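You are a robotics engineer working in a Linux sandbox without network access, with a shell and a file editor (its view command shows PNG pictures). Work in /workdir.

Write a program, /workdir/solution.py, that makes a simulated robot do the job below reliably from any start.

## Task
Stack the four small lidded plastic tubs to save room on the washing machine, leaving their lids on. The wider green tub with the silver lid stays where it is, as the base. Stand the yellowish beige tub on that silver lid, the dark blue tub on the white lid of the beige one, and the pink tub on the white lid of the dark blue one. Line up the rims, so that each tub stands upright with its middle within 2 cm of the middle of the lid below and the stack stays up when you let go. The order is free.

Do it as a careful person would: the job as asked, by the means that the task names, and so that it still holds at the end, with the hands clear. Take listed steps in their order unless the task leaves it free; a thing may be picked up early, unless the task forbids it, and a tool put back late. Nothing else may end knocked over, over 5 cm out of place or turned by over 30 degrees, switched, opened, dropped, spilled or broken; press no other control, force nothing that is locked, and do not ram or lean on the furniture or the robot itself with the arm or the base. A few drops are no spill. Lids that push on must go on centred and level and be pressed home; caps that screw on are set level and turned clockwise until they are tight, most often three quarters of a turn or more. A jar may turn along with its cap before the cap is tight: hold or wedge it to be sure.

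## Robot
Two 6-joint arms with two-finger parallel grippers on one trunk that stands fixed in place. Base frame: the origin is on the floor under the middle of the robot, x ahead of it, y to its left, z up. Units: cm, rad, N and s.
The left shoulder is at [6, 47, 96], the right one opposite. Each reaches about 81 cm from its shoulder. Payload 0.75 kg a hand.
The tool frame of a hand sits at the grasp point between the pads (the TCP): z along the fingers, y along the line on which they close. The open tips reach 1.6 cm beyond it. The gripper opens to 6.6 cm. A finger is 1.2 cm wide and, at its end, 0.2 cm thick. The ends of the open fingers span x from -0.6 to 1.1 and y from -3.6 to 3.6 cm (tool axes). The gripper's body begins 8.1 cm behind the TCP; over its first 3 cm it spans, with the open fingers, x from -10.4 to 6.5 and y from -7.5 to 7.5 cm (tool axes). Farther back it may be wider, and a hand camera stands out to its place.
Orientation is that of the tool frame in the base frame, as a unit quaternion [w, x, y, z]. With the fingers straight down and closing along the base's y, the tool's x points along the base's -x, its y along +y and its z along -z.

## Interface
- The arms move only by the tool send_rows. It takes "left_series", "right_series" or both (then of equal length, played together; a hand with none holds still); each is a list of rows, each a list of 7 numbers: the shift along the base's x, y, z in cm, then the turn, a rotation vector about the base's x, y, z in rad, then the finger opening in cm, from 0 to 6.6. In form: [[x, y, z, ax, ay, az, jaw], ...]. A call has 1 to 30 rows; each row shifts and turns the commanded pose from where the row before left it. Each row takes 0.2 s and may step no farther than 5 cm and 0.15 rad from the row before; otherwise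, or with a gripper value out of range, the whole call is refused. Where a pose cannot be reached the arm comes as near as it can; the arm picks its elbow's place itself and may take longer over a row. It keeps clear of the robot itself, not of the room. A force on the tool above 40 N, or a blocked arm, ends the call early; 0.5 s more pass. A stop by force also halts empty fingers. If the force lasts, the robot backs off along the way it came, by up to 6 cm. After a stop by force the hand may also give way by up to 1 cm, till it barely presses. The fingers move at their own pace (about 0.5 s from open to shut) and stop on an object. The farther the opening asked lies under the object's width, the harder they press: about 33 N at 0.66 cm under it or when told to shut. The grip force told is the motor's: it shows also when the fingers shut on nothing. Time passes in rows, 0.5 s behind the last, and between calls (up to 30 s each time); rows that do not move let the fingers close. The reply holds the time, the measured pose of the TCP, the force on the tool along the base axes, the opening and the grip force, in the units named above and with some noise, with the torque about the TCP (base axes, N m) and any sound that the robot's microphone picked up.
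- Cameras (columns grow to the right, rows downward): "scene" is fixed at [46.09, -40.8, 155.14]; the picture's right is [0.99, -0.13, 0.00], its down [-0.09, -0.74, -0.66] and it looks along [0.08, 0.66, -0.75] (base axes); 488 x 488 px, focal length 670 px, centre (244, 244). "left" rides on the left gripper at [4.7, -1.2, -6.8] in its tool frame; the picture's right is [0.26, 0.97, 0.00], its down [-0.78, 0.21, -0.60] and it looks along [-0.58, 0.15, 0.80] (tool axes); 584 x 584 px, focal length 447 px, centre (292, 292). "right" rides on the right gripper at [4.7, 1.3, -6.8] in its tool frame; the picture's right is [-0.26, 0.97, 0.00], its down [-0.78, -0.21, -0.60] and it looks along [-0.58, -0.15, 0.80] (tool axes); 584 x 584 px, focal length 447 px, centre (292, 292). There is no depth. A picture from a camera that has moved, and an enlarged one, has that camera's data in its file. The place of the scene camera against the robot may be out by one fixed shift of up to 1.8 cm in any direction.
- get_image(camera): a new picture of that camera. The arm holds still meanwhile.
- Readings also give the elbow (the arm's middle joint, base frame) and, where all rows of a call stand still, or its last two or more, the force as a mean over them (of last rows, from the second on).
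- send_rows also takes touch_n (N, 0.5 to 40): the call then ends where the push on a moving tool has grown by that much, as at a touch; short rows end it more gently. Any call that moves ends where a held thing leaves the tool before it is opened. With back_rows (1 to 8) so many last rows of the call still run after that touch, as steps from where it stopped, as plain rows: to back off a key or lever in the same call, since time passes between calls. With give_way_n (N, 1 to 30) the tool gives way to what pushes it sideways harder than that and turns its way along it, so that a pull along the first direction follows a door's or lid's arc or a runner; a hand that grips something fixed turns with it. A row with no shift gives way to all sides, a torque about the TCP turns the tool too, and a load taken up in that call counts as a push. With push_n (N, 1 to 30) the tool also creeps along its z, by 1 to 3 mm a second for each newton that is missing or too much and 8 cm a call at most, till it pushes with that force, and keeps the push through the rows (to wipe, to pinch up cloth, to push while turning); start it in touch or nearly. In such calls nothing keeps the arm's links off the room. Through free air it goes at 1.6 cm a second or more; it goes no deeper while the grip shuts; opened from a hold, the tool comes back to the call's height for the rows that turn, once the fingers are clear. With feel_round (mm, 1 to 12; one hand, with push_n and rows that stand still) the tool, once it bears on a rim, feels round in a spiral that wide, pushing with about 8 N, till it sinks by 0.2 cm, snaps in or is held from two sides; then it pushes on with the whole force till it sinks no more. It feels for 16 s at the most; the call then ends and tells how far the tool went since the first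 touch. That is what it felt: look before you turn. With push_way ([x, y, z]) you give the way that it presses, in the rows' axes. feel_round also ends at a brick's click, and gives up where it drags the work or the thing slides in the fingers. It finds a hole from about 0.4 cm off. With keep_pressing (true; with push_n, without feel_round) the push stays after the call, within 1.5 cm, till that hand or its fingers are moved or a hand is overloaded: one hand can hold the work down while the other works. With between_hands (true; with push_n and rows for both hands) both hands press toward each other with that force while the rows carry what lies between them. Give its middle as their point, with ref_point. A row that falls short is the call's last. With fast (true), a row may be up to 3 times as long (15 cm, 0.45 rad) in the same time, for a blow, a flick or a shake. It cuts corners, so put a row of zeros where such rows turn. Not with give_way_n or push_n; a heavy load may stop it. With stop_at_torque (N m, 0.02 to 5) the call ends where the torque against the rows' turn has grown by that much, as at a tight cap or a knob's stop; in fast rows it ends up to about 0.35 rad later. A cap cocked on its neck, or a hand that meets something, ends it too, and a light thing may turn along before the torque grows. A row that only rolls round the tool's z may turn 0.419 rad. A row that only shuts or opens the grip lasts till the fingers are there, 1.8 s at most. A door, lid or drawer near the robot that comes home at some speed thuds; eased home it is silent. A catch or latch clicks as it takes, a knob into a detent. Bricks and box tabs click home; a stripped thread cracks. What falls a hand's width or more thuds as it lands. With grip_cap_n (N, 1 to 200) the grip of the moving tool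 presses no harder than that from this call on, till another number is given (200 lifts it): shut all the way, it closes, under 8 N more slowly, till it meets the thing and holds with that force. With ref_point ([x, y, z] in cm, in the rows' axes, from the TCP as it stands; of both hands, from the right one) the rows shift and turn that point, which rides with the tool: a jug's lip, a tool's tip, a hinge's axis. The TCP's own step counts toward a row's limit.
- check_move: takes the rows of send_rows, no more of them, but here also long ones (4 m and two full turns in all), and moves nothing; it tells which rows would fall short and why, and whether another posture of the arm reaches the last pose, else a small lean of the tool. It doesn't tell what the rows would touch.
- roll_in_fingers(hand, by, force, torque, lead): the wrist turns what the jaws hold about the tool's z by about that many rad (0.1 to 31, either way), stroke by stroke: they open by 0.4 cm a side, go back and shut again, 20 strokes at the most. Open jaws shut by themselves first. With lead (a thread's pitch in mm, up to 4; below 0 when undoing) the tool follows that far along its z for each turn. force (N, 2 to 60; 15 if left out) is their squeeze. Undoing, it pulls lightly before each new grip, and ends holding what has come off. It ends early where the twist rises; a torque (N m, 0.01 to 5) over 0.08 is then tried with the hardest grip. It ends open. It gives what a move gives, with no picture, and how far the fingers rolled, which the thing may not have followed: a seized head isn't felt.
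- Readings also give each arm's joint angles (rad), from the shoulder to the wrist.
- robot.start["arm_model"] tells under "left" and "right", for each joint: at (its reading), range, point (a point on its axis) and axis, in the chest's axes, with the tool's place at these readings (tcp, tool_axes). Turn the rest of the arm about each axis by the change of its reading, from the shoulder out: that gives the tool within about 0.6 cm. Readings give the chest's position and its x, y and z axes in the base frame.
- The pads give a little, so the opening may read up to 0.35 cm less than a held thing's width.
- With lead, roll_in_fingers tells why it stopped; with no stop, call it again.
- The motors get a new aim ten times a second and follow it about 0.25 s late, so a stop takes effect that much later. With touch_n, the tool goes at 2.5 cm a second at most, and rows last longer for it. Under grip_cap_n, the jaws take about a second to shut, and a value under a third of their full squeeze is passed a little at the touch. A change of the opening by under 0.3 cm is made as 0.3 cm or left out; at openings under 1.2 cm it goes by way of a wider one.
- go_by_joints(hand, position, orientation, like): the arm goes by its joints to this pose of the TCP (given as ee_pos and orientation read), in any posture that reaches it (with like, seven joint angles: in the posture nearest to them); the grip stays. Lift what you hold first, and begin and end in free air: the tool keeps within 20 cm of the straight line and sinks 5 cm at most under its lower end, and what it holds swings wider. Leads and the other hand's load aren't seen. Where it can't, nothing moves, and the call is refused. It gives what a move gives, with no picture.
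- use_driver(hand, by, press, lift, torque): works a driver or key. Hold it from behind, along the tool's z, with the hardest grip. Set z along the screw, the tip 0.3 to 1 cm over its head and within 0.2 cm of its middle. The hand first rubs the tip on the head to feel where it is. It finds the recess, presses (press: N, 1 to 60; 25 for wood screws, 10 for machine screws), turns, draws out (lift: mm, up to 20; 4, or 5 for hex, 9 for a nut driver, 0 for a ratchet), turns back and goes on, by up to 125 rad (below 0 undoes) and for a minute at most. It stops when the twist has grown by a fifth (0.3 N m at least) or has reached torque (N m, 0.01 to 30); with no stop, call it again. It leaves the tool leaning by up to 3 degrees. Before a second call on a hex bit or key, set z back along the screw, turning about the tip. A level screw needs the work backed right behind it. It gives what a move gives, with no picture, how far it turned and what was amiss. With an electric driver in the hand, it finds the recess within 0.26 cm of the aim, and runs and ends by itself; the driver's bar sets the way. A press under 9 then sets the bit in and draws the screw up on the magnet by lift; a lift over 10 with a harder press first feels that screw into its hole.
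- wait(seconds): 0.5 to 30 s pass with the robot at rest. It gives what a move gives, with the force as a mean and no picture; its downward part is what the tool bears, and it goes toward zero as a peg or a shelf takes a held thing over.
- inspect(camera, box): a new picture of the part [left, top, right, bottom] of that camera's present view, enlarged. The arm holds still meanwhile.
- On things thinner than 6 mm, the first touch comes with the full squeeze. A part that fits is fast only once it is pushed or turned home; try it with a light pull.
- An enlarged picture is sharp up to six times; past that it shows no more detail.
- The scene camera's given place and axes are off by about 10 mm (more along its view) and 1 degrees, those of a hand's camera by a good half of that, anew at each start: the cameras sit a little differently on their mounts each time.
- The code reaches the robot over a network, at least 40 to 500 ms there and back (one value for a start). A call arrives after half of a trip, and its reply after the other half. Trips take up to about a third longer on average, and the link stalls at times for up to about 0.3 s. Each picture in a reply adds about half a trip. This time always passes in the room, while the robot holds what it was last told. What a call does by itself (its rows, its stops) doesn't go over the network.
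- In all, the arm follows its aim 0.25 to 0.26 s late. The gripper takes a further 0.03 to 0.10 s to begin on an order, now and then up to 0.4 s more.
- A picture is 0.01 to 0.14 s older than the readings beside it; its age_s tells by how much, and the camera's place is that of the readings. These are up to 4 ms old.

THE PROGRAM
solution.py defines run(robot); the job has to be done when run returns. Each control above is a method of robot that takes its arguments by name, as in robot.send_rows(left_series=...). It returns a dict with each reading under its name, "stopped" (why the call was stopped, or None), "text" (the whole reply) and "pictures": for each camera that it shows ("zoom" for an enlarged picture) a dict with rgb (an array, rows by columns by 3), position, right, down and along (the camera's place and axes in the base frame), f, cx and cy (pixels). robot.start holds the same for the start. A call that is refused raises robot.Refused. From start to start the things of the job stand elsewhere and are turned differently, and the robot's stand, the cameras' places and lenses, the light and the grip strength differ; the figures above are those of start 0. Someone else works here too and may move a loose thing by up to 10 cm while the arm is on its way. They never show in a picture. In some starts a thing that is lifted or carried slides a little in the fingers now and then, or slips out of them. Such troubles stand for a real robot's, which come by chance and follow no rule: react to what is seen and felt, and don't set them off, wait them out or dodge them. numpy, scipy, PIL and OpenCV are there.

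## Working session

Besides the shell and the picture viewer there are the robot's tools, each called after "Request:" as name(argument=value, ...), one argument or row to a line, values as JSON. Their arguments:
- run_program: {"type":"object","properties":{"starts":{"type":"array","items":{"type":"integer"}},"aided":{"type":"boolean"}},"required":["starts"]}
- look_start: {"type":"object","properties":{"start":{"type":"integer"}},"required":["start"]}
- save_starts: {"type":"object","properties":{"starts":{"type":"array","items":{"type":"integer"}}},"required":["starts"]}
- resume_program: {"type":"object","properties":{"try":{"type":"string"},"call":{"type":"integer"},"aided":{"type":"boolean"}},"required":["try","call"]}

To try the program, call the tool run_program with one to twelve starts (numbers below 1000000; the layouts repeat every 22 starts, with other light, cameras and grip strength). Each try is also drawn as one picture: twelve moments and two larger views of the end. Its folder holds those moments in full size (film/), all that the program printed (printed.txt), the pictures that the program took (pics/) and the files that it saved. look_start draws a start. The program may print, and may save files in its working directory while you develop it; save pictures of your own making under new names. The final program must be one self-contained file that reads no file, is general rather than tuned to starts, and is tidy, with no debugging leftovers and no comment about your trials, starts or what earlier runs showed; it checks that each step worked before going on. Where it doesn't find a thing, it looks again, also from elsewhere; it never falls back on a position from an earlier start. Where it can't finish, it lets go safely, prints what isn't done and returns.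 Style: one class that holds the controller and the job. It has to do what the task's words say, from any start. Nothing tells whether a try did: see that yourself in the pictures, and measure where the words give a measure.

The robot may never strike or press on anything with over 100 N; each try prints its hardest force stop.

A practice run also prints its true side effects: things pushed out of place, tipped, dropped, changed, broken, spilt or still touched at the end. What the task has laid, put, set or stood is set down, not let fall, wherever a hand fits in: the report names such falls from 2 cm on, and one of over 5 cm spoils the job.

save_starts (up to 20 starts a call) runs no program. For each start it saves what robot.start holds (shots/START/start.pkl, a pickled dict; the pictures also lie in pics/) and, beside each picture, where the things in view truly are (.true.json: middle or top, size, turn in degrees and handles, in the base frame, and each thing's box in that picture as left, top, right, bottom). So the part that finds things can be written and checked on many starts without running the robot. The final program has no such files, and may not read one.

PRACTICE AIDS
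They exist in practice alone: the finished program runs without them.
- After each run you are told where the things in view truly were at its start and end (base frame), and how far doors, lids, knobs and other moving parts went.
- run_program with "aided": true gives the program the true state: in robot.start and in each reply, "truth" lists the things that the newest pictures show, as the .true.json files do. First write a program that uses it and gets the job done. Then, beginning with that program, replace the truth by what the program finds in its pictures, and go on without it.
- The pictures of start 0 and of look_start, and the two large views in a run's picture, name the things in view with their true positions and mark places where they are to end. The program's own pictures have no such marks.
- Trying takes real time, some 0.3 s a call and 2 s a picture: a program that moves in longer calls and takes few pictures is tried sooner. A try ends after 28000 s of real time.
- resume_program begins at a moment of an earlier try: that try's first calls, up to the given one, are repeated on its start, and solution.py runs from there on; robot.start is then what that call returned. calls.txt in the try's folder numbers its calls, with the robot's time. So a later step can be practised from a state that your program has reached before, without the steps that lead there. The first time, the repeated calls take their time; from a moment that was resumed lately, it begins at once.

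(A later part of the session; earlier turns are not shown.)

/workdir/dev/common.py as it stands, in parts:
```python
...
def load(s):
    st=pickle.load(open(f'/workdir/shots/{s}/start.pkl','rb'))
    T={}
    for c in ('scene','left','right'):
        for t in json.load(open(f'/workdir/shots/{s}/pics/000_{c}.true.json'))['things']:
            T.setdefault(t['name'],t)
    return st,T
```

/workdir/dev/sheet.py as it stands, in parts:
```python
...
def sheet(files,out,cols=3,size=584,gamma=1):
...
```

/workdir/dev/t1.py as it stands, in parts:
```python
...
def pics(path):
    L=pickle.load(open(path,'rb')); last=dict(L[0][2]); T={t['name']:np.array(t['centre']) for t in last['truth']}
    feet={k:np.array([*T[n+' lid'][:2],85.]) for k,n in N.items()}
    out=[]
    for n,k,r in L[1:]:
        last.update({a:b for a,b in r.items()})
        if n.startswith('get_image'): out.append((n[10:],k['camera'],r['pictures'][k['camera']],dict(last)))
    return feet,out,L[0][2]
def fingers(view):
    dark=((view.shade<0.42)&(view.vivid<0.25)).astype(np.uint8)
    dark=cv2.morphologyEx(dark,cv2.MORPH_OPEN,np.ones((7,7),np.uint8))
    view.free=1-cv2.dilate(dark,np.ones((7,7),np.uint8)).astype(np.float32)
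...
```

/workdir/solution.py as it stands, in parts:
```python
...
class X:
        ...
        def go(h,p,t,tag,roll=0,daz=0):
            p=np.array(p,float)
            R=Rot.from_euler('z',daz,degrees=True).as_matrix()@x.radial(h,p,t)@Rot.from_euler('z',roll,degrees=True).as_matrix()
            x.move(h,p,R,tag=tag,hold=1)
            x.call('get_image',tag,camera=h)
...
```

```bash
cd /workdir; cat dev/fing.py dev/kin.py dev/explib.py dev/common.py dev/t1.py dev/sheet.py dev/draw.py; cat solution.py
```

```text
from vis import *
# corners of the +y finger's outline as the hand camera sees it, fingers shut
FINGER = np.array([[1.6, 2.4, -3.5], [0.7, 0.25, 1.5], [0.7, 0.0, 1.5], [-0.5, 0.0, 1.6], [-0.9, 0.2, -4.0]])

def finger_corners(width, shape=None):
    one = (FINGER if shape is None else shape) + (0, width / 2, 0)
    return np.array([one, one * (1, -1, 1)])

def finger_outline(width, position, axes, shape=None):
    points, normals = [], []
    for corners, way in zip((finger_corners(width, shape) - position) @ axes, (1, -1)):
        for a, b, count in zip(corners, corners[1:], (24, 2, 10, 24)):
            share = (np.arange(count) + 1) / (count + 1)
            points.append(a + share[:, None] * (b - a))
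            normals.append(np.tile(way * unit(np.cross(a, b)), (count, 1)))
    return np.vstack(points), np.vstack(normals)

def fit_fingers(view, width, position, axes, debug=None, shape=None):
    """position, axes: camera in the tool frame"""
    dark = np.clip((0.6 - view.shade) / 0.25, 0, 1).astype(np.float32)
    first = position, axes
    for span in (1.6, 0.5):
        points, normals = finger_outline(width, position, axes, shape)
        grid = np.linspace(-span, span, 9)
        shifts = np.stack(np.meshgrid(grid, grid, grid), axis=-1).reshape(-1, 3)
        pixels = project(view, points + shifts[:, None])
        band = unit(normals[:, :2]) * span * 10
        contrast = sum(sample(dark, pixels - k * band) - sample(dark, pixels + k * band) for k in (0.4, 1, 2))
        position = position - axes @ shifts[(contrast * visible(view, pixels)).sum(axis=1).argmax()]
    grey = view.rgb.mean(axis=2)
    for reach in (16, 10, 6, 4, 3, 2, 2):
        points, normals = finger_outline(width, position, axes, shape)
        pixels, across = project(view, points), unit(normals[:, :2])
        offsets = np.linspace(-reach, reach, 4 * reach + 1)
        line = pixels[:, None] + offsets[:, None] * across[:, None]
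        inner, outer = sample(grey, line - across[:, None]), sample(grey, line + across[:, None])
        found, index = peak_offsets((outer - inner) * sample(dark, line - 3 * across[:, None]), offsets)
        clear = ((outer - inner)[np.arange(len(index)), index] > 15) & visible(view, pixels)
        rows = edge_rows(view, points, normals, np.zeros(3))
        prior = np.diag([0.7 ** -2] * 3 + [0.012 ** -2] * 3)
        drift = -np.concatenate([(position - first[0]) @ axes, turn_vector(first[1].T @ axes)])
        move = np.zeros(6)
        for _ in range(4):
            weight = clear / (1 + ((found - rows @ move) / (0.35 * reach)) ** 2) ** 2
            information = rows.T @ (rows * weight[:, None])
            move = np.linalg.solve(information + prior, rows.T @ (weight * found) - prior @ drift)
        position, axes = position - axes @ move[:3], axes @ turn(-move[3:])
    error = found - rows @ move
    good = clear & (np.abs(error) < 1.5)
    if debug is not None:
        debug.append(Record(pixels=pixels + found[:, None] * across, model=pixels, good=good, seen=clear, error=error))
    return Record(position=position, axes=axes, information=information, edges=good.sum() / max(visible(view, pixels).sum(), 1))
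from vis import *
JOINTS=[0,1,3,4,5,6]
def arm_chain(model, chest, angles):
    """Points and axes of the six joints and the tool's pose at these joint angles."""
    rotation, shift = np.eye(3), np.array(chest, float)
    points, axes = [], []
    for angle, j in zip(angles, JOINTS):
        point, axis = np.array(model["point"][j]), unit(np.array(model["axis"][j]))
        points.append(rotation @ point + shift); axes.append(rotation @ axis)
        step = turn(axis * (angle - model["at"][j]))
        shift = shift + rotation @ (point - step @ point)
        rotation = rotation @ step
    return np.array(points), np.array(axes), rotation @ model["tcp"] + shift, rotation @ Rotation.from_matrix(np.array(model["tool_axes"]).T).as_matrix()
def jac(points,axes,tcp): return np.vstack([np.cross(axes,tcp-points).T,axes.T])
import pickle, time
import numpy as np
from scipy.spatial.transform import Rotation as Rot

def quat_R(q): return Rot.from_quat([q[1],q[2],q[3],q[0]]).as_matrix()
def tool_R(az,tilt):
    z=np.array([np.cos(az)*np.sin(tilt),np.sin(az)*np.sin(tilt),-np.cos(tilt)])
    y=np.array([-np.sin(az),np.cos(az),0.])
    return np.column_stack([np.cross(y,z),y,z])
SH={'left':np.array([6,47,96.]),'right':np.array([6,-47,96.])}
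class X:
    def __init__(s,robot):
        s.r=robot; s.last=dict(robot.start); s.log=[('start',{},robot.start)]
        s.cmd={h:(np.array(s.last[h+'_ee_pos']),quat_R(s.last[h+'_orientation'])) for h in SH}
        s.jaw={h:6.6 for h in SH}
    def call(s,name,tag='',**k):
        t=time.time()
        rep=getattr(s.r,name)(**k)
        s.log.append((name+':'+tag,k,rep))
        for a,b in rep.items():
            if a!='pictures': s.last[a]=b
        return rep
    def pose(s,h): return np.array(s.last[h+'_ee_pos']),quat_R(s.last[h+'_orientation'])
    def move(s,h,p,R,jaw=None,step=3.,astep=.12,tag='',hold=0,**k):
        if jaw is not None: s.jaw[h]=jaw
        p0,R0=s.cmd[h]; d=np.array(p)-p0; w=Rot.from_matrix(R@R0.T).as_rotvec()
        n=max(1,int(np.ceil(np.linalg.norm(d)/step)),int(np.ceil(np.linalg.norm(w)/astep)))
        rows=[[*map(float,d/n),*map(float,w/n),s.jaw[h]]]*n+[[0,0,0,0,0,0,s.jaw[h]]]*hold
        for i in range(0,len(rows),30):
            rep=s.call('send_rows',tag,**{h+'_series':rows[i:i+30]},**k)
        s.cmd[h]=(np.array(p,float),R)
        q,Q=s.pose(h)
        print(tag,h,'t',rep['t'],'cmd',np.round(p,2),'err',np.round(q-p,2),'rot',np.round(np.degrees(Rot.from_matrix(Q@R.T).as_rotvec()),2),'F',rep[h+'_force'],'w',rep[h+'_width'],rep[h+'_gripper_force'],'stop',rep['stopped'],list(rep.get('pictures',{})))
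        return rep
    def radial(s,h,p,tilt):
        return tool_R(np.arctan2(p[1]-SH[h][1],p[0]-SH[h][0]),np.radians(tilt))
    def save(s): pickle.dump(s.log,open('log.pkl','wb'))
import pickle, json, numpy as np, glob
def load(s):
    st=pickle.load(open(f'/workdir/shots/{s}/start.pkl','rb'))
    T={}
    for c in ('scene','left','right'):
        for t in json.load(open(f'/workdir/shots/{s}/pics/000_{c}.true.json'))['things']:
            T.setdefault(t['name'],t)
    return st,T
import sys,pickle,time; sys.path.insert(0,'/workdir/dev')
from vis import *
from draw import draw
from sheet import sheet
N={'green':'clay mask','beige':'body butter','blue':'night cream','pink':'sugar scrub'}
def pics(path):
    L=pickle.load(open(path,'rb')); last=dict(L[0][2]); T={t['name']:np.array(t['centre']) for t in last['truth']}
    feet={k:np.array([*T[n+' lid'][:2],85.]) for k,n in N.items()}
    out=[]
    for n,k,r in L[1:]:
        last.update({a:b for a,b in r.items()})
        if n.startswith('get_image'): out.append((n[10:],k['camera'],r['pictures'][k['camera']],dict(last)))
    return feet,out,L[0][2]
def fingers(view):
    dark=((view.shade<0.42)&(view.vivid<0.25)).astype(np.uint8)
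    dark=cv2.morphologyEx(dark,cv2.MORPH_OPEN,np.ones((7,7),np.uint8))
    view.free=1-cv2.dilate(dark,np.ones((7,7),np.uint8)).astype(np.float32)
if __name__=='__main__':
    feet,P,_=pics(f'/workdir/runs/004_start{sys.argv[1]}/log.pkl'); ims=[]
    for i in (0,1,2,3,15,18,21,24,29,33,50,56):
        tag,h,pic,rd=P[i]; t0=time.time(); v=make_view(pic); fingers(v); dbg=[]
        for k,f in feet.items():
            foot=v.axes.T@(f-v.position); ax=v.axes.T@UP
            if foot[2]<3: continue
            f2,sc=colour_search(v,k,foot,ax,1+0.12*np.linalg.norm(foot))
            if sc<0.3: continue
            fit=fit_tub(v,k,f2,ax,debug=dbg)
            if fit: print(i,tag,k,'sc %.2f seen %.2f edges %.2f lid %.2f col %.2f'%(sc,fit.seen,fit.edges,fit.lid,fit.colour),np.round(v.axes@fit.middle+v.position-f-UP*TUBS[k].height/2,2),np.round(np.degrees(v.axes@fit.axis)[:2],1))
        print('  time',time.time()-t0)
        ims.append(draw(pic['rgb'],dbg))
    sheet(ims,'/workdir/dev/a.png',4,500)
import sys
from PIL import Image, ImageDraw
import numpy as np
def sheet(files,out,cols=3,size=584,gamma=1):
    rows=(len(files)+cols-1)//cols
    im=Image.new('RGB',(size*cols,size*rows))
    for i,f in enumerate(files):
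        p=Image.open(f).convert('RGB') if isinstance(f,str) else Image.fromarray(f)
        if gamma!=1: p=Image.fromarray((255*(np.array(p)/255.)**gamma).astype('uint8'))
        p=p.resize((size,size),Image.LANCZOS)
        ImageDraw.Draw(p).text((5,5),f.split('/')[-1] if isinstance(f,str) else str(i),fill=(255,0,0))
        im.paste(p,(size*(i%cols),size*(i//cols)))
    im.save(out)
if __name__=='__main__':
    sheet(sys.argv[4:],sys.argv[1],int(sys.argv[2]),int(sys.argv[3]))
import numpy as np, cv2
def draw(view_rgb, dbg, k=1):
    im=cv2.resize(np.ascontiguousarray(view_rgb).astype(np.uint8),None,fx=k,fy=k,interpolation=cv2.INTER_LINEAR)
    for d in dbg:
        for p,g,s in zip(d.pixels,d.good,d.seen):
            cv2.circle(im,(int(round((p[0]+.5)*k-.5)),int(round((p[1]+.5)*k-.5))),1,(0,255,0) if g else (255,0,0) if s else (0,0,255),-1)
    return im
import pickle, time
import numpy as np
from scipy.spatial.transform import Rotation as Rot

def quat_R(q): return Rot.from_quat([q[1],q[2],q[3],q[0]]).as_matrix()
def tool_R(az,tilt):
    z=np.array([np.cos(az)*np.sin(tilt),np.sin(az)*np.sin(tilt),-np.cos(tilt)])
    y=np.array([-np.sin(az),np.cos(az),0.])
    return np.column_stack([np.cross(y,z),y,z])
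SH={'left':np.array([6,47,96.]),'right':np.array([6,-47,96.])}
class X:
    def __init__(s,robot):
        s.r=robot; s.last=dict(robot.start); s.log=[('start',{},robot.start)]
        s.cmd={h:(np.array(s.last[h+'_ee_pos']),quat_R(s.last[h+'_orientation'])) for h in SH}
        s.jaw={h:6.6 for h in SH}
    def call(s,name,tag='',**k):
        t=time.time()
        rep=getattr(s.r,name)(**k)
        s.log.append((name+':'+tag,k,rep))
        for a,b in rep.items():
            if a!='pictures': s.last[a]=b
        return rep
    def pose(s,h): return np.array(s.last[h+'_ee_pos']),quat_R(s.last[h+'_orientation'])
    def move(s,h,p,R,jaw=None,step=3.,astep=.12,tag='',hold=0,**k):
        if jaw is not None: s.jaw[h]=jaw
        p0,R0=s.cmd[h]; d=np.array(p)-p0; w=Rot.from_matrix(R@R0.T).as_rotvec()
        n=max(1,int(np.ceil(np.linalg.norm(d)/step)),int(np.ceil(np.linalg.norm(w)/astep)))
        rows=[[*map(float,d/n),*map(float,w/n),s.jaw[h]]]*n+[[0,0,0,0,0,0,s.jaw[h]]]*hold
        for i in range(0,len(rows),30):
            rep=s.call('send_rows',tag,**{h+'_series':rows[i:i+30]},**k)
        s.cmd[h]=(np.array(p,float),R)
        q,Q=s.pose(h)
        print(tag,h,'t',rep['t'],'cmd',np.round(p,2),'err',np.round(q-p,2),'rot',np.round(np.degrees(Rot.from_matrix(Q@R.T).as_rotvec()),2),'F',rep[h+'_force'],'w',rep[h+'_width'],rep[h+'_gripper_force'],'stop',rep['stopped'],list(rep.get('pictures',{})))
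        return rep
    def radial(s,h,p,tilt):
        return tool_R(np.arctan2(p[1]-SH[h][1],p[0]-SH[h][0]),np.radians(tilt))
    def save(s): pickle.dump(s.log,open('log.pkl','wb'))
def run(robot):
    x=X(robot)
    try:
        T={t['name']:np.array(t['centre']) for t in robot.start['truth']}
        G=T['clay mask lid'].copy(); G[2]=88
        tub={'blue':G+[-2,13,0],'beige':G+[-2,-13,0],'pink':G+[-12,-5,0],'green':G}
        def go(h,p,t,tag,roll=0,daz=0):
            p=np.array(p,float)
            R=Rot.from_euler('z',daz,degrees=True).as_matrix()@x.radial(h,p,t)@Rot.from_euler('z',roll,degrees=True).as_matrix()
            x.move(h,p,R,tag=tag,hold=1)
            x.call('get_image',tag,camera=h)
        for h,name in (('left','blue'),('right','beige')):
            home=x.cmd[h]
            s=1 if h=='left' else -1
            x.move(h,[home[0][0],home[0][1],110],home[1])
            v=G+[-20,s*18,20]
            for t in (0,15,30,45): go(h,v,t,f'view{t}')
            go(h,v,15,'view15b'); go(h,v+[0,0,-3],15,'down'); go(h,v,15,'up')
            go(h,v,15,'roll+',roll=15); go(h,v,15,'roll0'); go(h,v,15,'roll-',roll=-15); go(h,v,15,'roll0')
            go(h,v,15,'az+',daz=15); go(h,v,15,'az0'); go(h,v,15,'az-',daz=-15); go(h,v,15,'az0')
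            for t in (30,45):
                z=x.radial(h,tub[name],t)[:,2]
                for d in (16,11,8,6.5,11,16): go(h,tub[name]-d*z+[0,0,1.5],t,f'{name}{t}_{d}')
            z=x.radial(h,G,55)[:,2]
            x.move(h,G-20*z+[0,0,6],x.radial(h,G,55))
            for d in (16,12,8,12,18): go(h,G-d*z+[0,0,6],55,f'green_{d}')
            x.move(h,[home[0][0],home[0][1]+s*8,110],home[1])
    finally: x.save()
```

View /workdir/start0/pics/000_scene.png

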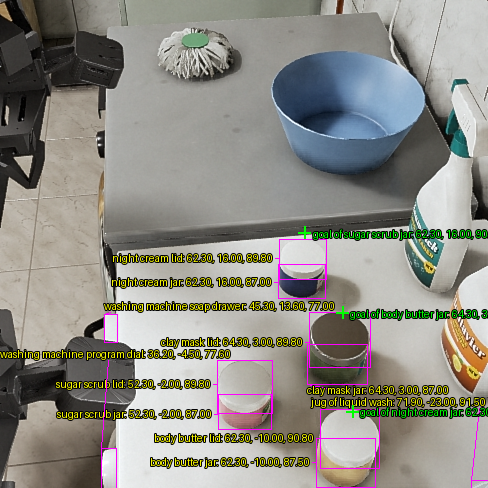

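```bash
cd /workdir/dev; cat > t10.py <<'E'
from t1 import *
ims=[]
for s in (10,32,54):
    feet,P,st=pics(f'/workdir/runs/004_start{s}/log.pkl')
    ims+= [P[0][2]['rgb'],P[32][2]['rgb'],P[34][2]['rgb'],st['pictures']['scene']['rgb']]
    print([ (P[i][0],P[i][1]) for i in (0,32,34)])
sheet(ims,'/workdir/dev/a.png',4,480)
m=st['arm_model']['left']
for k,v in m.items(): print(k,np.round(v,3).tolist())
print(st['truth'][0]); print([t['name'] for t in st['truth']])
print(st.keys())
E
python t10.py
```

```text
[('view0', 'left'), ('view0', 'right'), ('view30', 'right')]
[('view0', 'left'), ('view0', 'right'), ('view30', 'right')]
[('view0', 'left'), ('view0', 'right'), ('view30', 'right')]
at [1.045, 0.205, 0.0, 1.263, 0.001, 1.684, 1.043]
range [[-3.054, 3.054], [-1.815, 1.222], [0.0, 0.0], [0.035, 3.107], [-3.054, 3.054], [-1.833, 2.199], [-3.054, 3.054]]
point [[6.0, 47.0, -4.81], [6.0, 47.0, 0.0], [6.0, 47.0, 0.0], [11.99, 36.67, 28.16], [21.97, 19.46, 30.21], [26.96, 10.85, 31.24], [26.9, 10.94, 20.77]]
axis [[0.0, 0.0, -1.0], [0.865, 0.502, 0.0], [0.0, 0.0, 0.0], [0.865, 0.502, 0.0], [-0.499, 0.86, -0.103], [0.865, 0.502, -0.001], [0.006, -0.008, 1.0]]Traceback (most recent call last):
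  File "/workdir/dev/t10.py", line 9, in <module>
    for k,v in m.items(): print(k,np.round(v,3).tolist())
                                  ~~~~~~~~^^^^^
    return _wrapfunc(a, 'round', decimals=decimals, out=out)
    return _wrapit(obj, method, *args, **kwds)
    result = getattr(arr, method)(*args, **kwds)
numpy._core._exceptions._UFuncOutputCastingError: Cannot cast ufunc 'multiply' output from dtype('float64') to dtype('bool') with casting rule 'same_kind'
```

View /workdir/dev/a.png

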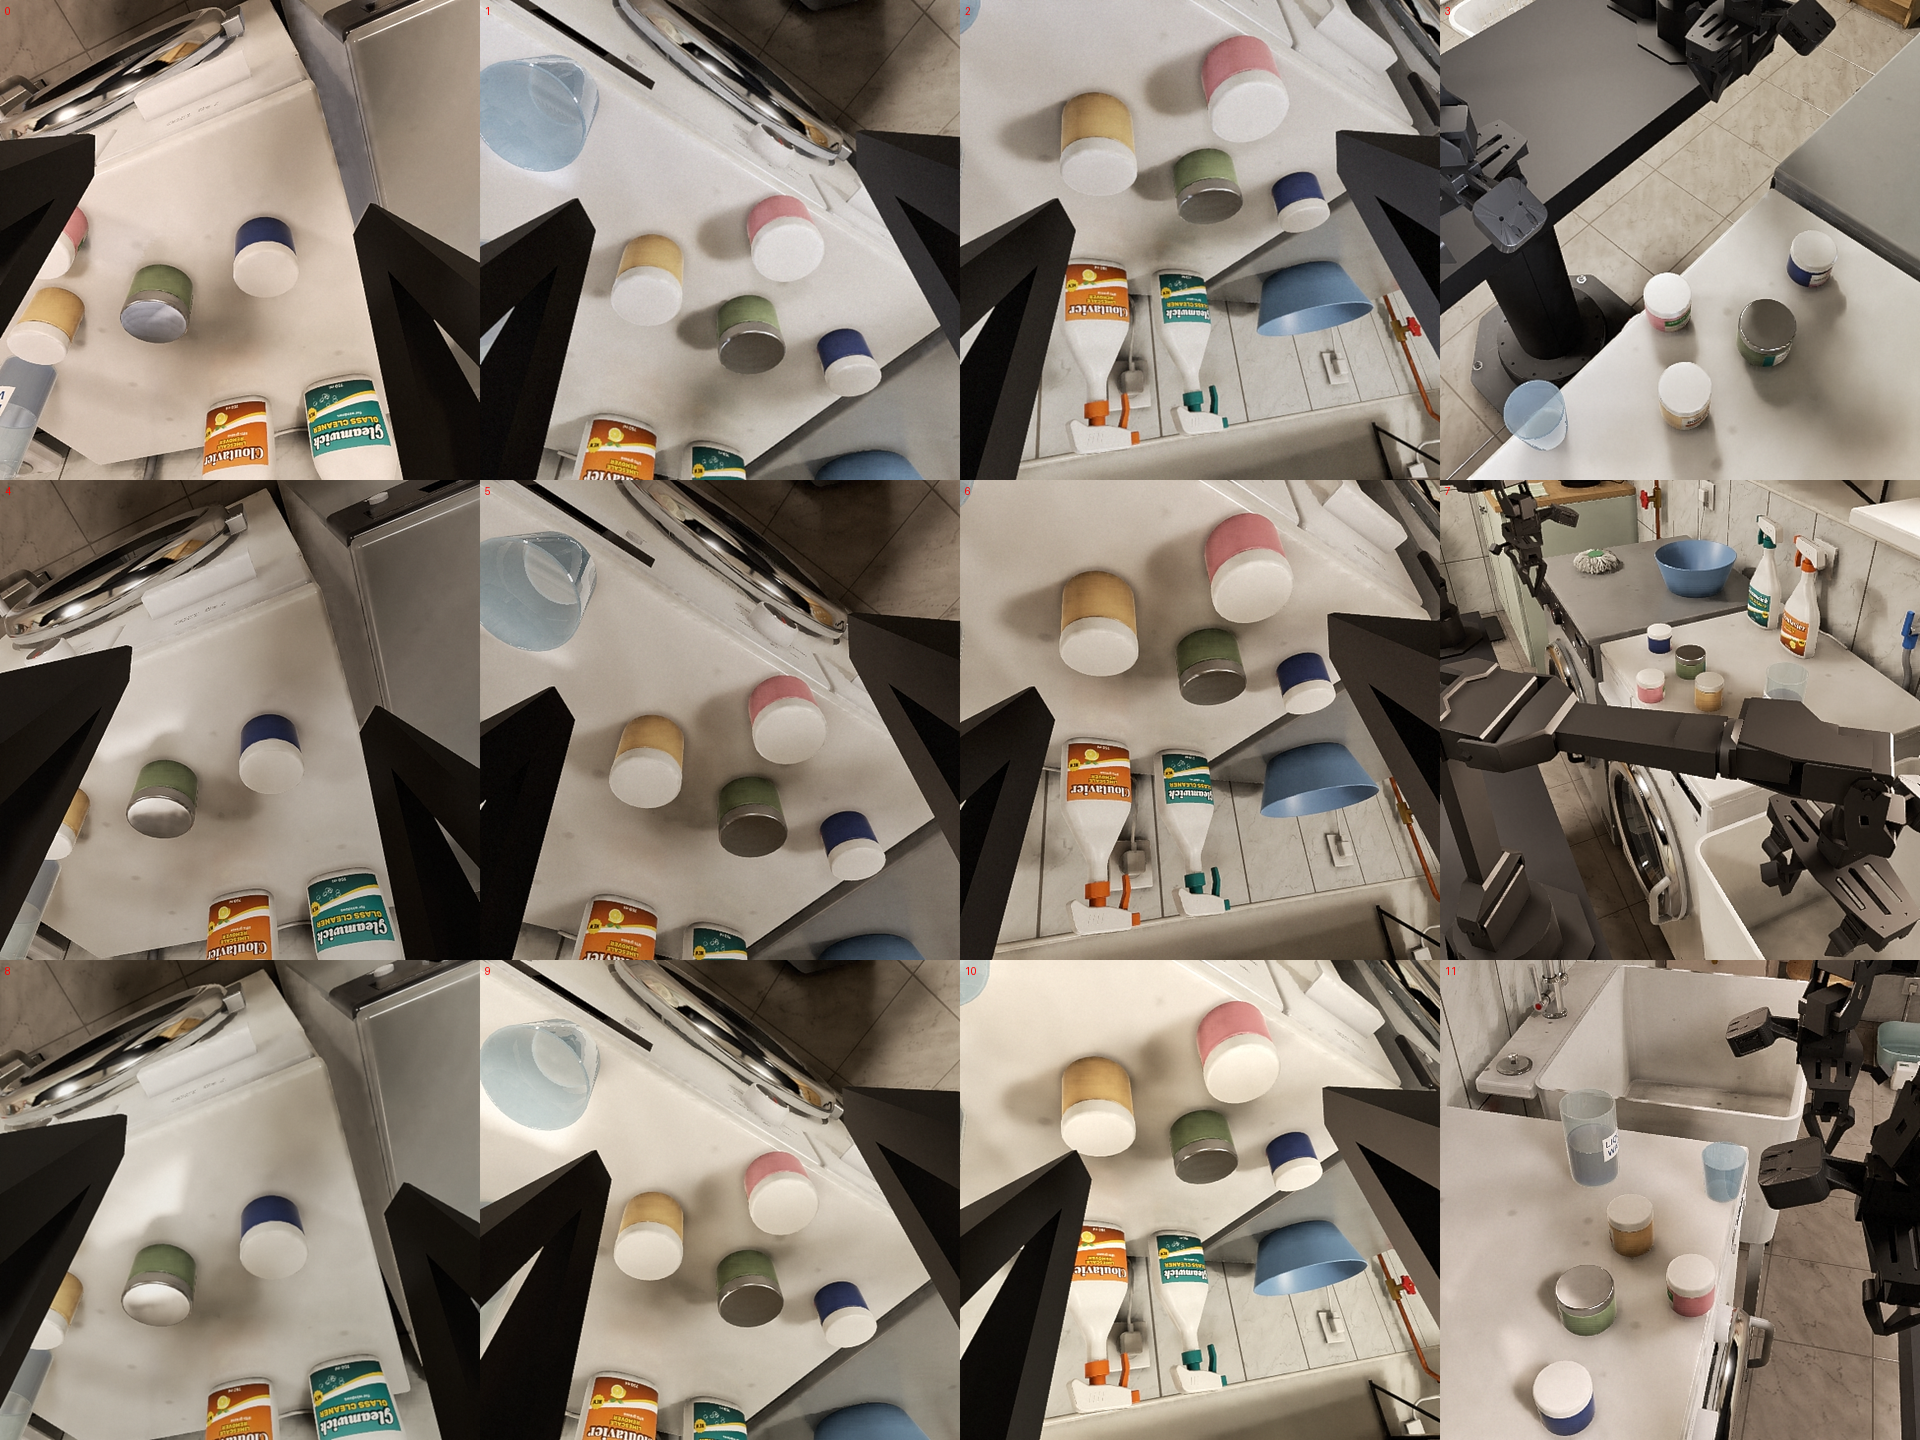

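```bash
cd /workdir/dev; python - <<'E'
import pickle,numpy as np
L=pickle.load(open('/workdir/runs/004_start10/log.pkl','rb'))
st=L[0][2]
print(st.keys()); print(st['arm_model'].keys()); print({k:v for k,v in st['arm_model']['right'].items()})
print(st['truth'][0]); print([t['name'] for t in st['truth']])
print({k:v for k,v in st['pictures']['left'].items() if k!='rgb'})
print({k:v for k,v in L[2][2].items() if k not in('pictures','truth')})
print({k:v for k,v in L[3][2].items() if k not in('pictures','truth')})
E
```

```text
dict_keys(['stopped', 'text', 't', 'left_ee_pos', 'left_orientation', 'left_force', 'left_ft_torque', 'left_width', 'left_gripper_force', 'left_joint angles', 'left_elbow', 'right_ee_pos', 'right_orientation', 'right_force', 'right_ft_torque', 'right_width', 'right_gripper_force', 'right_joint angles', 'right_elbow', 'chest position', 'chest axes', 'truth', 'pictures', 'arm_model'])
dict_keys(['left', 'right'])
{'at': [0.88261, 0.16301, 0.0, 1.39225, -0.00017, 1.5989, 0.88052], 'range': [[-3.05433, 3.05433], [-1.81514, 1.22173], [0.0, 0.0], [0.03491, 3.10669], [-3.05433, 3.05433], [-1.8326, 2.19911], [-3.05433, 3.05433]], 'point': [[6.0, -47.0, -4.81], [6.0, -47.0, 0.0], [6.0, -47.0, 0.0], [12.82, -38.7, 28.64], [25.53, -23.25, 28.95], [31.88, -15.53, 29.1], [31.8, -15.63, 18.63]], 'axis': [[0.0, 0.0, 1.0], [-0.7724, 0.6351, 0.0], [0.0, 0.0, 0.0], [-0.7724, 0.6351, 0.0], [0.6351, 0.7723, 0.0155], [-0.7724, 0.6351, -0.0002], [-0.0078, -0.0098, -0.9999]], 'slides': [False, False, False, False, False, False, False], 'tcp': [31.73, -15.73, 9.13], 'tool_axes': [[-1.0, -0.0013, 0.007], [-0.0014, 1.0, -0.0098], [-0.007, -0.0098, -0.9999]]}
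{'name': 'body butter jar', 'centre': [55.3, -10.0, 87.5], 'size': [6.0, 6.0, 5.0], 'yaw': 90.0, 'tilt': 0, 'foot_top_z': [85.0, 90.0]}
['body butter jar', 'clay mask lid', 'night cream jar', 'body butter lid', 'sugar scrub jar', 'night cream lid', 'dosing cup', 'sugar scrub lid', 'washing machine power button', 'washing machine program dial', 'tumble dryer start button', 'washing machine soap drawer', 'clay mask jar', 'washing machine start button', 'tumble dryer power button', 'jug of liquid wash']
{'position': array([ 31.59,  19.53, 111.95]), 'right': array([-0.2548,  0.9669,  0.0103]), 'down': array([0.7801, 0.1992, 0.5931]), 'along': array([ 0.5714,  0.1592, -0.8051]), 'f': 446.7, 'cx': 292.0, 'cy': 292.0, 'age_s': 0.039}
{'stopped': None, 'text': "t: 3.3\nleft_ee_pos: [37.23, 21.01, 108.73]\nleft_orientation: [0.004, 0.34, 0.941, -0.009]\nleft_force: [2.8, -2.9, 8.0]\nleft_ft_torque: [0.27, 0.36, 0.05]\nleft_width: 6.6\nleft_gripper_force: 0.1\nleft_joint angles: [0.688, 0.161, 0.0, 1.276, 0.014, 1.695, -0.005]\nleft_elbow: [14.29, 40.19, 124.69]\nright_ee_pos: [31.72, -15.73, 105.16]\nright_orientation: [-0.004, -0.001, 1.0, -0.005]\nright_force: [-2.0, -2.4, -1.9]\nright_ft_torque: [0.21, -0.07, 0.01]\nright_width: 6.6\nright_gripper_force: 0.0\nright_joint angles: [0.883, 0.164, 0.0, 1.391, 0.0, 1.6, 0.88]\nright_elbow: [12.78, -38.72, 124.58]\nleft joints allow a turn about the tool's z of: [2.967, -2.967]\nchest position: [-0.0, 0.01, 96.02]\nchest axes: [[1.0, 0.0, 0.0], [0.0, 1.0, 0.0], [0.0, 0.0, 1.0]]", 't': 3.3, 'left_ee_pos': [37.23, 21.01, 108.73], 'left_orientation': [0.004, 0.34, 0.941, -0.009], 'left_force': [2.8, -2.9, 8.0], 'left_ft_torque': [0.27, 0.36, 0.05], 'left_width': 6.6, 'left_gripper_force': 0.1, 'left_joint angles': [0.688, 0.161, 0.0, 1.276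, 0.014, 1.695, -0.005], 'left_elbow': [14.29, 40.19, 124.69], 'right_ee_pos': [31.72, -15.73, 105.16], 'right_orientation': [-0.004, -0.001, 1.0, -0.005], 'right_force': [-2.0, -2.4, -1.9], 'right_ft_torque': [0.21, -0.07, 0.01], 'right_width': 6.6, 'right_gripper_force': 0.0, 'right_joint angles': [0.883, 0.164, 0.0, 1.391, 0.0, 1.6, 0.88], 'right_elbow': [12.78, -38.72, 124.58], "left joints allow a turn about the tool's z of": [2.967, -2.967], 'chest position': [-0.0, 0.01, 96.02], 'chest axes': [[1.0, 0.0, 0.0], [0.0, 1.0, 0.0], [0.0, 0.0, 1.0]]}
{'stopped': None, 'text': 'taken', 'taken': ''}
```

```bash
cd /workdir/dev; cat > main.py <<'E'
"""Stack the beige, dark blue and pink tubs on the green one.

The tubs' outlines are fitted in the pictures, and a Kalman filter turns these fits into the places of the tubs and
the errors of the arms and cameras. One hand carries a tub while the camera of the other one watches.
Units: cm, rad, N.
"""
from types import SimpleNamespace as Record

import cv2
import numpy as np
from scipy import ndimage
from scipy.spatial.transform import Rotation

UP = np.array([0.0, 0.0, 1.0])
TCP = np.zeros(3)
SIDES = ("left", "right")

# The tubs in the order of the stack: sizes, height of the grip, and the colour of the body.
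TUBS = {
    "green": Record(radius=3.5, body=4.0, height=5.5, grip=3.0, hue=-104.0, shade=(0.12, 0.95)),
    "beige": Record(radius=3.0, body=5.0, height=6.5, grip=3.8, hue=-62.0, shade=(0.2, 1.4)),
    "blue": Record(radius=3.0, body=4.0, height=5.5, grip=3.1, hue=105.0, shade=(0.03, 0.65)),
    "pink": Record(radius=3.0, body=4.0, height=5.5, grip=3.1, hue=4.0, shade=(0.2, 1.5)),
}
ROUNDING = 0.31
FOOT, WALL, SKIRT, LID = range(4)
WASHER_HEIGHT = 85.0

# The arm: which of the seven readings are joints, and how far each joint trails its command, going up and down.
JOINTS = [0, 1, 3, 4, 5, 6]
STEERED = [0, 1, 2, 4, 5]
FOREARM, ELBOW, ROLL = 3, 2, 5
LEAST_ELBOW = 0.38
LAG = np.radians([[-0.1, -0.5, -0.3, 0.0, -0.2, -0.15], [0.1, 1.7, 1.1, 0.0, 0.2, 0.15]])

# The gripper in its tool frame: the outline of a shut finger as the hand camera sees it, and boxes round its parts.
FINGER = np.array([[1.87, 2.17, -3.3], [0.88, 0.114, 1.53], [0.87, -0.023, 1.54], [-0.09, -0.043, 1.5],
                   [-1.96, 0.464, -3.8]])
GRIPPER = [((-0.6, 1.1), (3.3, 3.9), (0.0, 1.6)), ((-1.3, 1.5), (3.3, 5.0), (-2.0, -1.0)),
           ((-2.0, 2.0), (3.3, 6.3), (-5.0, -3.0)), ((-2.0, 2.0), (3.3, 7.5), (-8.0, -6.5)),
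           ((-3.0, 3.5), (0.0, 7.5), (-11.0, -8.0)), ((3.5, 6.5), (0.0, 2.8), (-10.0, -8.0)),
           ((-10.4, -3.0), (0.0, 3.5), (-13.0, -7.0)), ((-3.5, 3.5), (0.0, 4.0), (-22.0, -11.0))]
OPEN = 6.6
SQUEEZE = 20.0

STAND_OFF = 4.5
HOVER = 6.0
TILTS = np.radians(np.arange(20, 66, 3))
LINED_UP = 1.1
MOST_TRANSFERS = 16


class Setback(Exception):
    """A step did not go as planned."""


# ---------------------------------------------------------------- geometry

def unit(vector):
    return vector / np.linalg.norm(vector, axis=-1, keepdims=True)


def turn(vector):
    return cv2.Rodrigues(np.asarray(vector, float))[0]


def turn_vector(matrix):
    return Rotation.from_matrix(matrix).as_rotvec()


def skew(v):
    return np.array([[0.0, -v[2], v[1]], [v[2], 0.0, -v[0]], [-v[1], v[0], 0.0]])


def axes_along(axis):
    """Some axes whose z is this one."""
    side = unit(np.cross(axis, np.eye(3)[np.abs(axis).argmin()]))
    return np.column_stack([np.cross(side, axis), side, axis])


def attach(frame, position, axes=np.eye(3)):
    """A frame that rides on another. A frame's gain tells how it shifts and turns with the filter's state."""
    lever = frame.axes @ position
    gain = frame.gain.copy()
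    gain[:3] -= skew(lever) @ frame.gain[3:]
    return Record(position=frame.position + lever, axes=frame.axes @ axes, gain=gain)


def arm_pose(arm, angles):
    """The tool's frame at these joint angles by the arm's model, with its gain by the joints."""
    rotation, shift = np.eye(3), arm.chest
    points, axes = [], []
    for angle, point, axis in zip(angles - arm.at, arm.points, arm.axes):
        points.append(rotation @ point + shift)
        axes.append(rotation @ axis)
        step = turn(axis * angle)
        shift = shift + rotation @ (point - step @ point)
        rotation = rotation @ step
    position = rotation @ arm.tcp + shift
    gain = np.vstack([np.cross(axes, position - np.array(points)).T, np.transpose(axes)])
    return Record(position=position, axes=rotation @ arm.tool_axes, gain=gain)


def upward(tilt):
    """Which way is up, in the axes of a tool whose fingers are tilted forward from straight down."""
    return np.array([-np.sin(tilt), 0.0, -np.cos(tilt)])


def outward(arm, position):
    return unit((position - arm.shoulder) * (1, 1, 0))


def box_points(boxes, spacing=2.0):
    """Points all through the boxes and through their mirror images in y."""
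    grids = [np.meshgrid(*(np.linspace(low, high, 1 + int(np.ceil((high - low) / spacing))) for low, high in box))
             for box in boxes]
    points = np.vstack([np.stack(grid, axis=-1).reshape(-1, 3) for grid in grids])
    return np.vstack([points, points * (1, -1, 1)])


def along_path(waypoints, spacing):
    parts = [np.linspace(a, b, 2 + int(np.linalg.norm(b - a) / spacing)) for a, b in zip(waypoints, waypoints[1:])]
    return np.vstack(parts)


# ---------------------------------------------------------------- pictures

def make_view(picture):
    """A picture with its white balance taken out, and with the dark, colourless robot marked as not free."""
    rgb = np.asarray(picture["rgb"], np.float32)
    logs = np.log(cv2.GaussianBlur(rgb, (0, 0), 1.0) + 4.0)
    chroma = logs[..., [0, 2]] - logs[..., [1]]
    grey = np.exp(logs).mean(axis=2)
    few, level = chroma[::4, ::4], grey[::4, ::4]
    pale = (level > np.percentile(level, 60)) & (np.linalg.norm(few, axis=2) < 0.28)
    if pale.sum() > 200:
        chroma = chroma - np.median(few[pale], axis=0)
    vivid, shade = np.linalg.norm(chroma, axis=2), grey / np.percentile(level, 85)
    brush = np.ones((7, 7), np.uint8)
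    robot = cv2.morphologyEx(((shade < 0.36) & (vivid < 0.25)).astype(np.uint8), cv2.MORPH_OPEN, brush)
    axes = np.column_stack([picture[key] for key in ("right", "down", "along")])
    return Record(rgb=cv2.GaussianBlur(rgb, (0, 0), 0.7), vivid=vivid, shade=shade, colours={},
                  hue=np.degrees(np.arctan2(chroma[..., 1], chroma[..., 0])),
                  free=1 - cv2.dilate(robot, brush).astype(np.float32),
                  f=float(picture["f"]), centre=np.array([picture["cx"], picture["cy"]]) - 0.5,
                  position=np.array(picture["position"], float), axes=Rotation.from_matrix(axes).as_matrix())


def sample(image, pixels):
    flat = pixels.reshape(-1, pixels.shape[-2], 2).astype(np.float32)
    values = cv2.remap(image, flat, None, cv2.INTER_LINEAR, borderMode=cv2.BORDER_REPLICATE)
    return values.reshape(pixels.shape[:-1] + image.shape[2:])


def project(view, points):
    return points[..., :2] / np.maximum(points[..., 2:], 0.5) * view.f + view.centre


def inside(view, pixels, margin=3):
    return ((pixels > margin) & (pixels < np.array(view.free.shape[::-1]) - 1 - margin)).all(axis=-1)


def visible(view, pixels):
    return inside(view, pixels) & (sample(view.free, pixels) > 0.99)


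def colour_map(view, name):
    """How much each pixel looks like the body of this tub, from 0 to 1."""
    if name not in view.colours:
        tub = TUBS[name]
        off_hue = np.abs((view.hue - tub.hue + 180) % 360 - 180)
        likeness = (np.clip((27 - off_hue) / 12, 0, 1) * np.clip((view.vivid - 0.08) / 0.09, 0, 1)
                    * np.clip((1.25 - view.vivid) / 0.3, 0, 1))
        view.colours[name] = (likeness * (view.shade > tub.shade[0]) * (view.shade < tub.shade[1])).astype(np.float32)
    return view.colours[name]


def bare_map(view):
    """Where the picture shows a pale, even surface with nothing in front of it."""
    smooth = cv2.GaussianBlur(np.log(view.shade), (0, 0), 1.0)
    busy = (view.vivid > 0.11) | (np.hypot(*np.gradient(smooth)) > 0.02) | (view.shade < 0.36)
    busy = ndimage.binary_fill_holes(cv2.morphologyEx(busy.astype(np.uint8), cv2.MORPH_CLOSE, np.ones((7, 7))))
    return 1 - busy.astype(np.float32)


def peak_offsets(response, offsets):
    """Where each row of responses peaks, finely and as an index."""
    index = np.clip(response.argmax(axis=1), 1, len(offsets) - 2)
    low, mid, high = (response[np.arange(len(index)), index + k] for k in (-1, 0, 1))
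    fine = np.clip(0.5 * (low - high) / np.minimum(low - 2 * mid + high, -1e-6), -1, 1)
    return offsets[index] + fine * (offsets[1] - offsets[0]), index


def edge_step(view, points, normals, pivot, found, trust, slack, prior, drift):
    """The shift and turn of an outline that best meet the edges found, what they tell, and what is left of them."""
    pixels_per_cm = view.f / points[:, 2] / np.linalg.norm(normals[:, :2], axis=1)
    rows = np.hstack([normals, np.cross(points - pivot, normals)]) * pixels_per_cm[:, None]
    move = np.zeros(6)
    for _ in range(4):
        weight = trust / (1 + ((found - rows @ move) / slack) ** 2) ** 2
        information = rows.T @ (rows * weight[:, None])
        move = np.linalg.solve(information + prior, rows.T @ (weight * found) - prior @ drift)
    return move, information, found - rows @ move


# ---------------------------------------------------------------- tubs and fingers in a picture (camera axes)

def facing(foot, axis):
    """The ways from a tub's axis to the camera and across, and the camera's distance from it and height along it."""
    height = -foot @ axis
    across = -foot - height * axis
    distance = max(np.linalg.norm(across), 1e-6)
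    return across / distance, np.cross(axis, across / distance), distance, height


def tub_outline(name, foot, axis):
    """Points of the edges that a tub shows, their outward normals, and which part of the tub they belong to."""
    tub = TUBS[name]
    radius, lid_radius, skirt, top = tub.radius - 0.037, tub.radius + 0.026, tub.body + 0.117, tub.height - 0.06
    near, side, distance, height = facing(foot, axis)
    angles = np.linspace(-np.pi, np.pi, 72, endpoint=False)
    out = np.outer(np.cos(angles), near) + np.outer(np.sin(angles), side)
    parts = []
    for kind, ring, level, way in ((FOOT, radius - ROUNDING, ROUNDING, -1),
                                   (LID, lid_radius - ROUNDING, top - ROUNDING, 1)):
        a, b = ring - distance * np.cos(angles), level - height
        for sign in (-1, 1):
            slope = np.arctan2(b, a) + sign * np.arccos(np.clip(-ROUNDING / np.hypot(a, b), -1, 1))
            keep = (np.cos(slope) > 0) & (way * np.sin(slope) > 0)
            normals = (np.cos(slope)[:, None] * out + np.outer(np.sin(slope), axis))[keep]
            parts.append((foot + level * axis + ring * out[keep] + ROUNDING * normals, normals, kind))
    points = (foot + skirt * axis + lid_radius * out)[distance * np.cos(angles) > lid_radius + 0.1 * distance]
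    normals = unit(np.cross(np.cross(axis, points - foot), points))
    parts.append((points, normals * np.sign(normals @ axis)[:, None], SKIRT))
    for kind, ring, levels in ((WALL, radius, np.linspace(0.5, tub.body - 0.3, 14)),
                               (LID, lid_radius, np.linspace(skirt + 0.2, top - 0.4, 4))):
        for sign in (-1, 1) if distance > ring else ():
            normal = ring / distance * near + sign * np.sqrt(1 - (ring / distance) ** 2) * side
            parts.append((foot + ring * normal + np.outer(levels, axis), np.tile(normal, (len(levels), 1)), kind))
    points, normals = (np.vstack([part[i] for part in parts]) for i in (0, 1))
    kinds = np.concatenate([np.full(len(part[0]), part[2]) for part in parts])
    ahead = points[:, 2] > 1.0
    return points[ahead], normals[ahead], kinds[ahead]


def tub_face(name, foot, axis):
    """Points on the side of a tub's body that faces the camera."""
    tub = TUBS[name]
    near, side, distance, _ = facing(foot, axis)
    angles = np.linspace(-0.85, 0.85, 13) * np.arccos(min(tub.radius / distance, 0.9))
    out = np.outer(np.cos(angles), near) + np.outer(np.sin(angles), side)
    levels = np.linspace(0.5, tub.body - 0.4, 6)
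    return (foot + tub.radius * out[:, None] + levels[:, None] * axis).reshape(-1, 3)


def colour_search(view, name, foot, axis, reach):
    """Shift an outline by up to reach, and scale it, to where it best encloses the tub's colour; with its score."""
    colour = colour_map(view, name)
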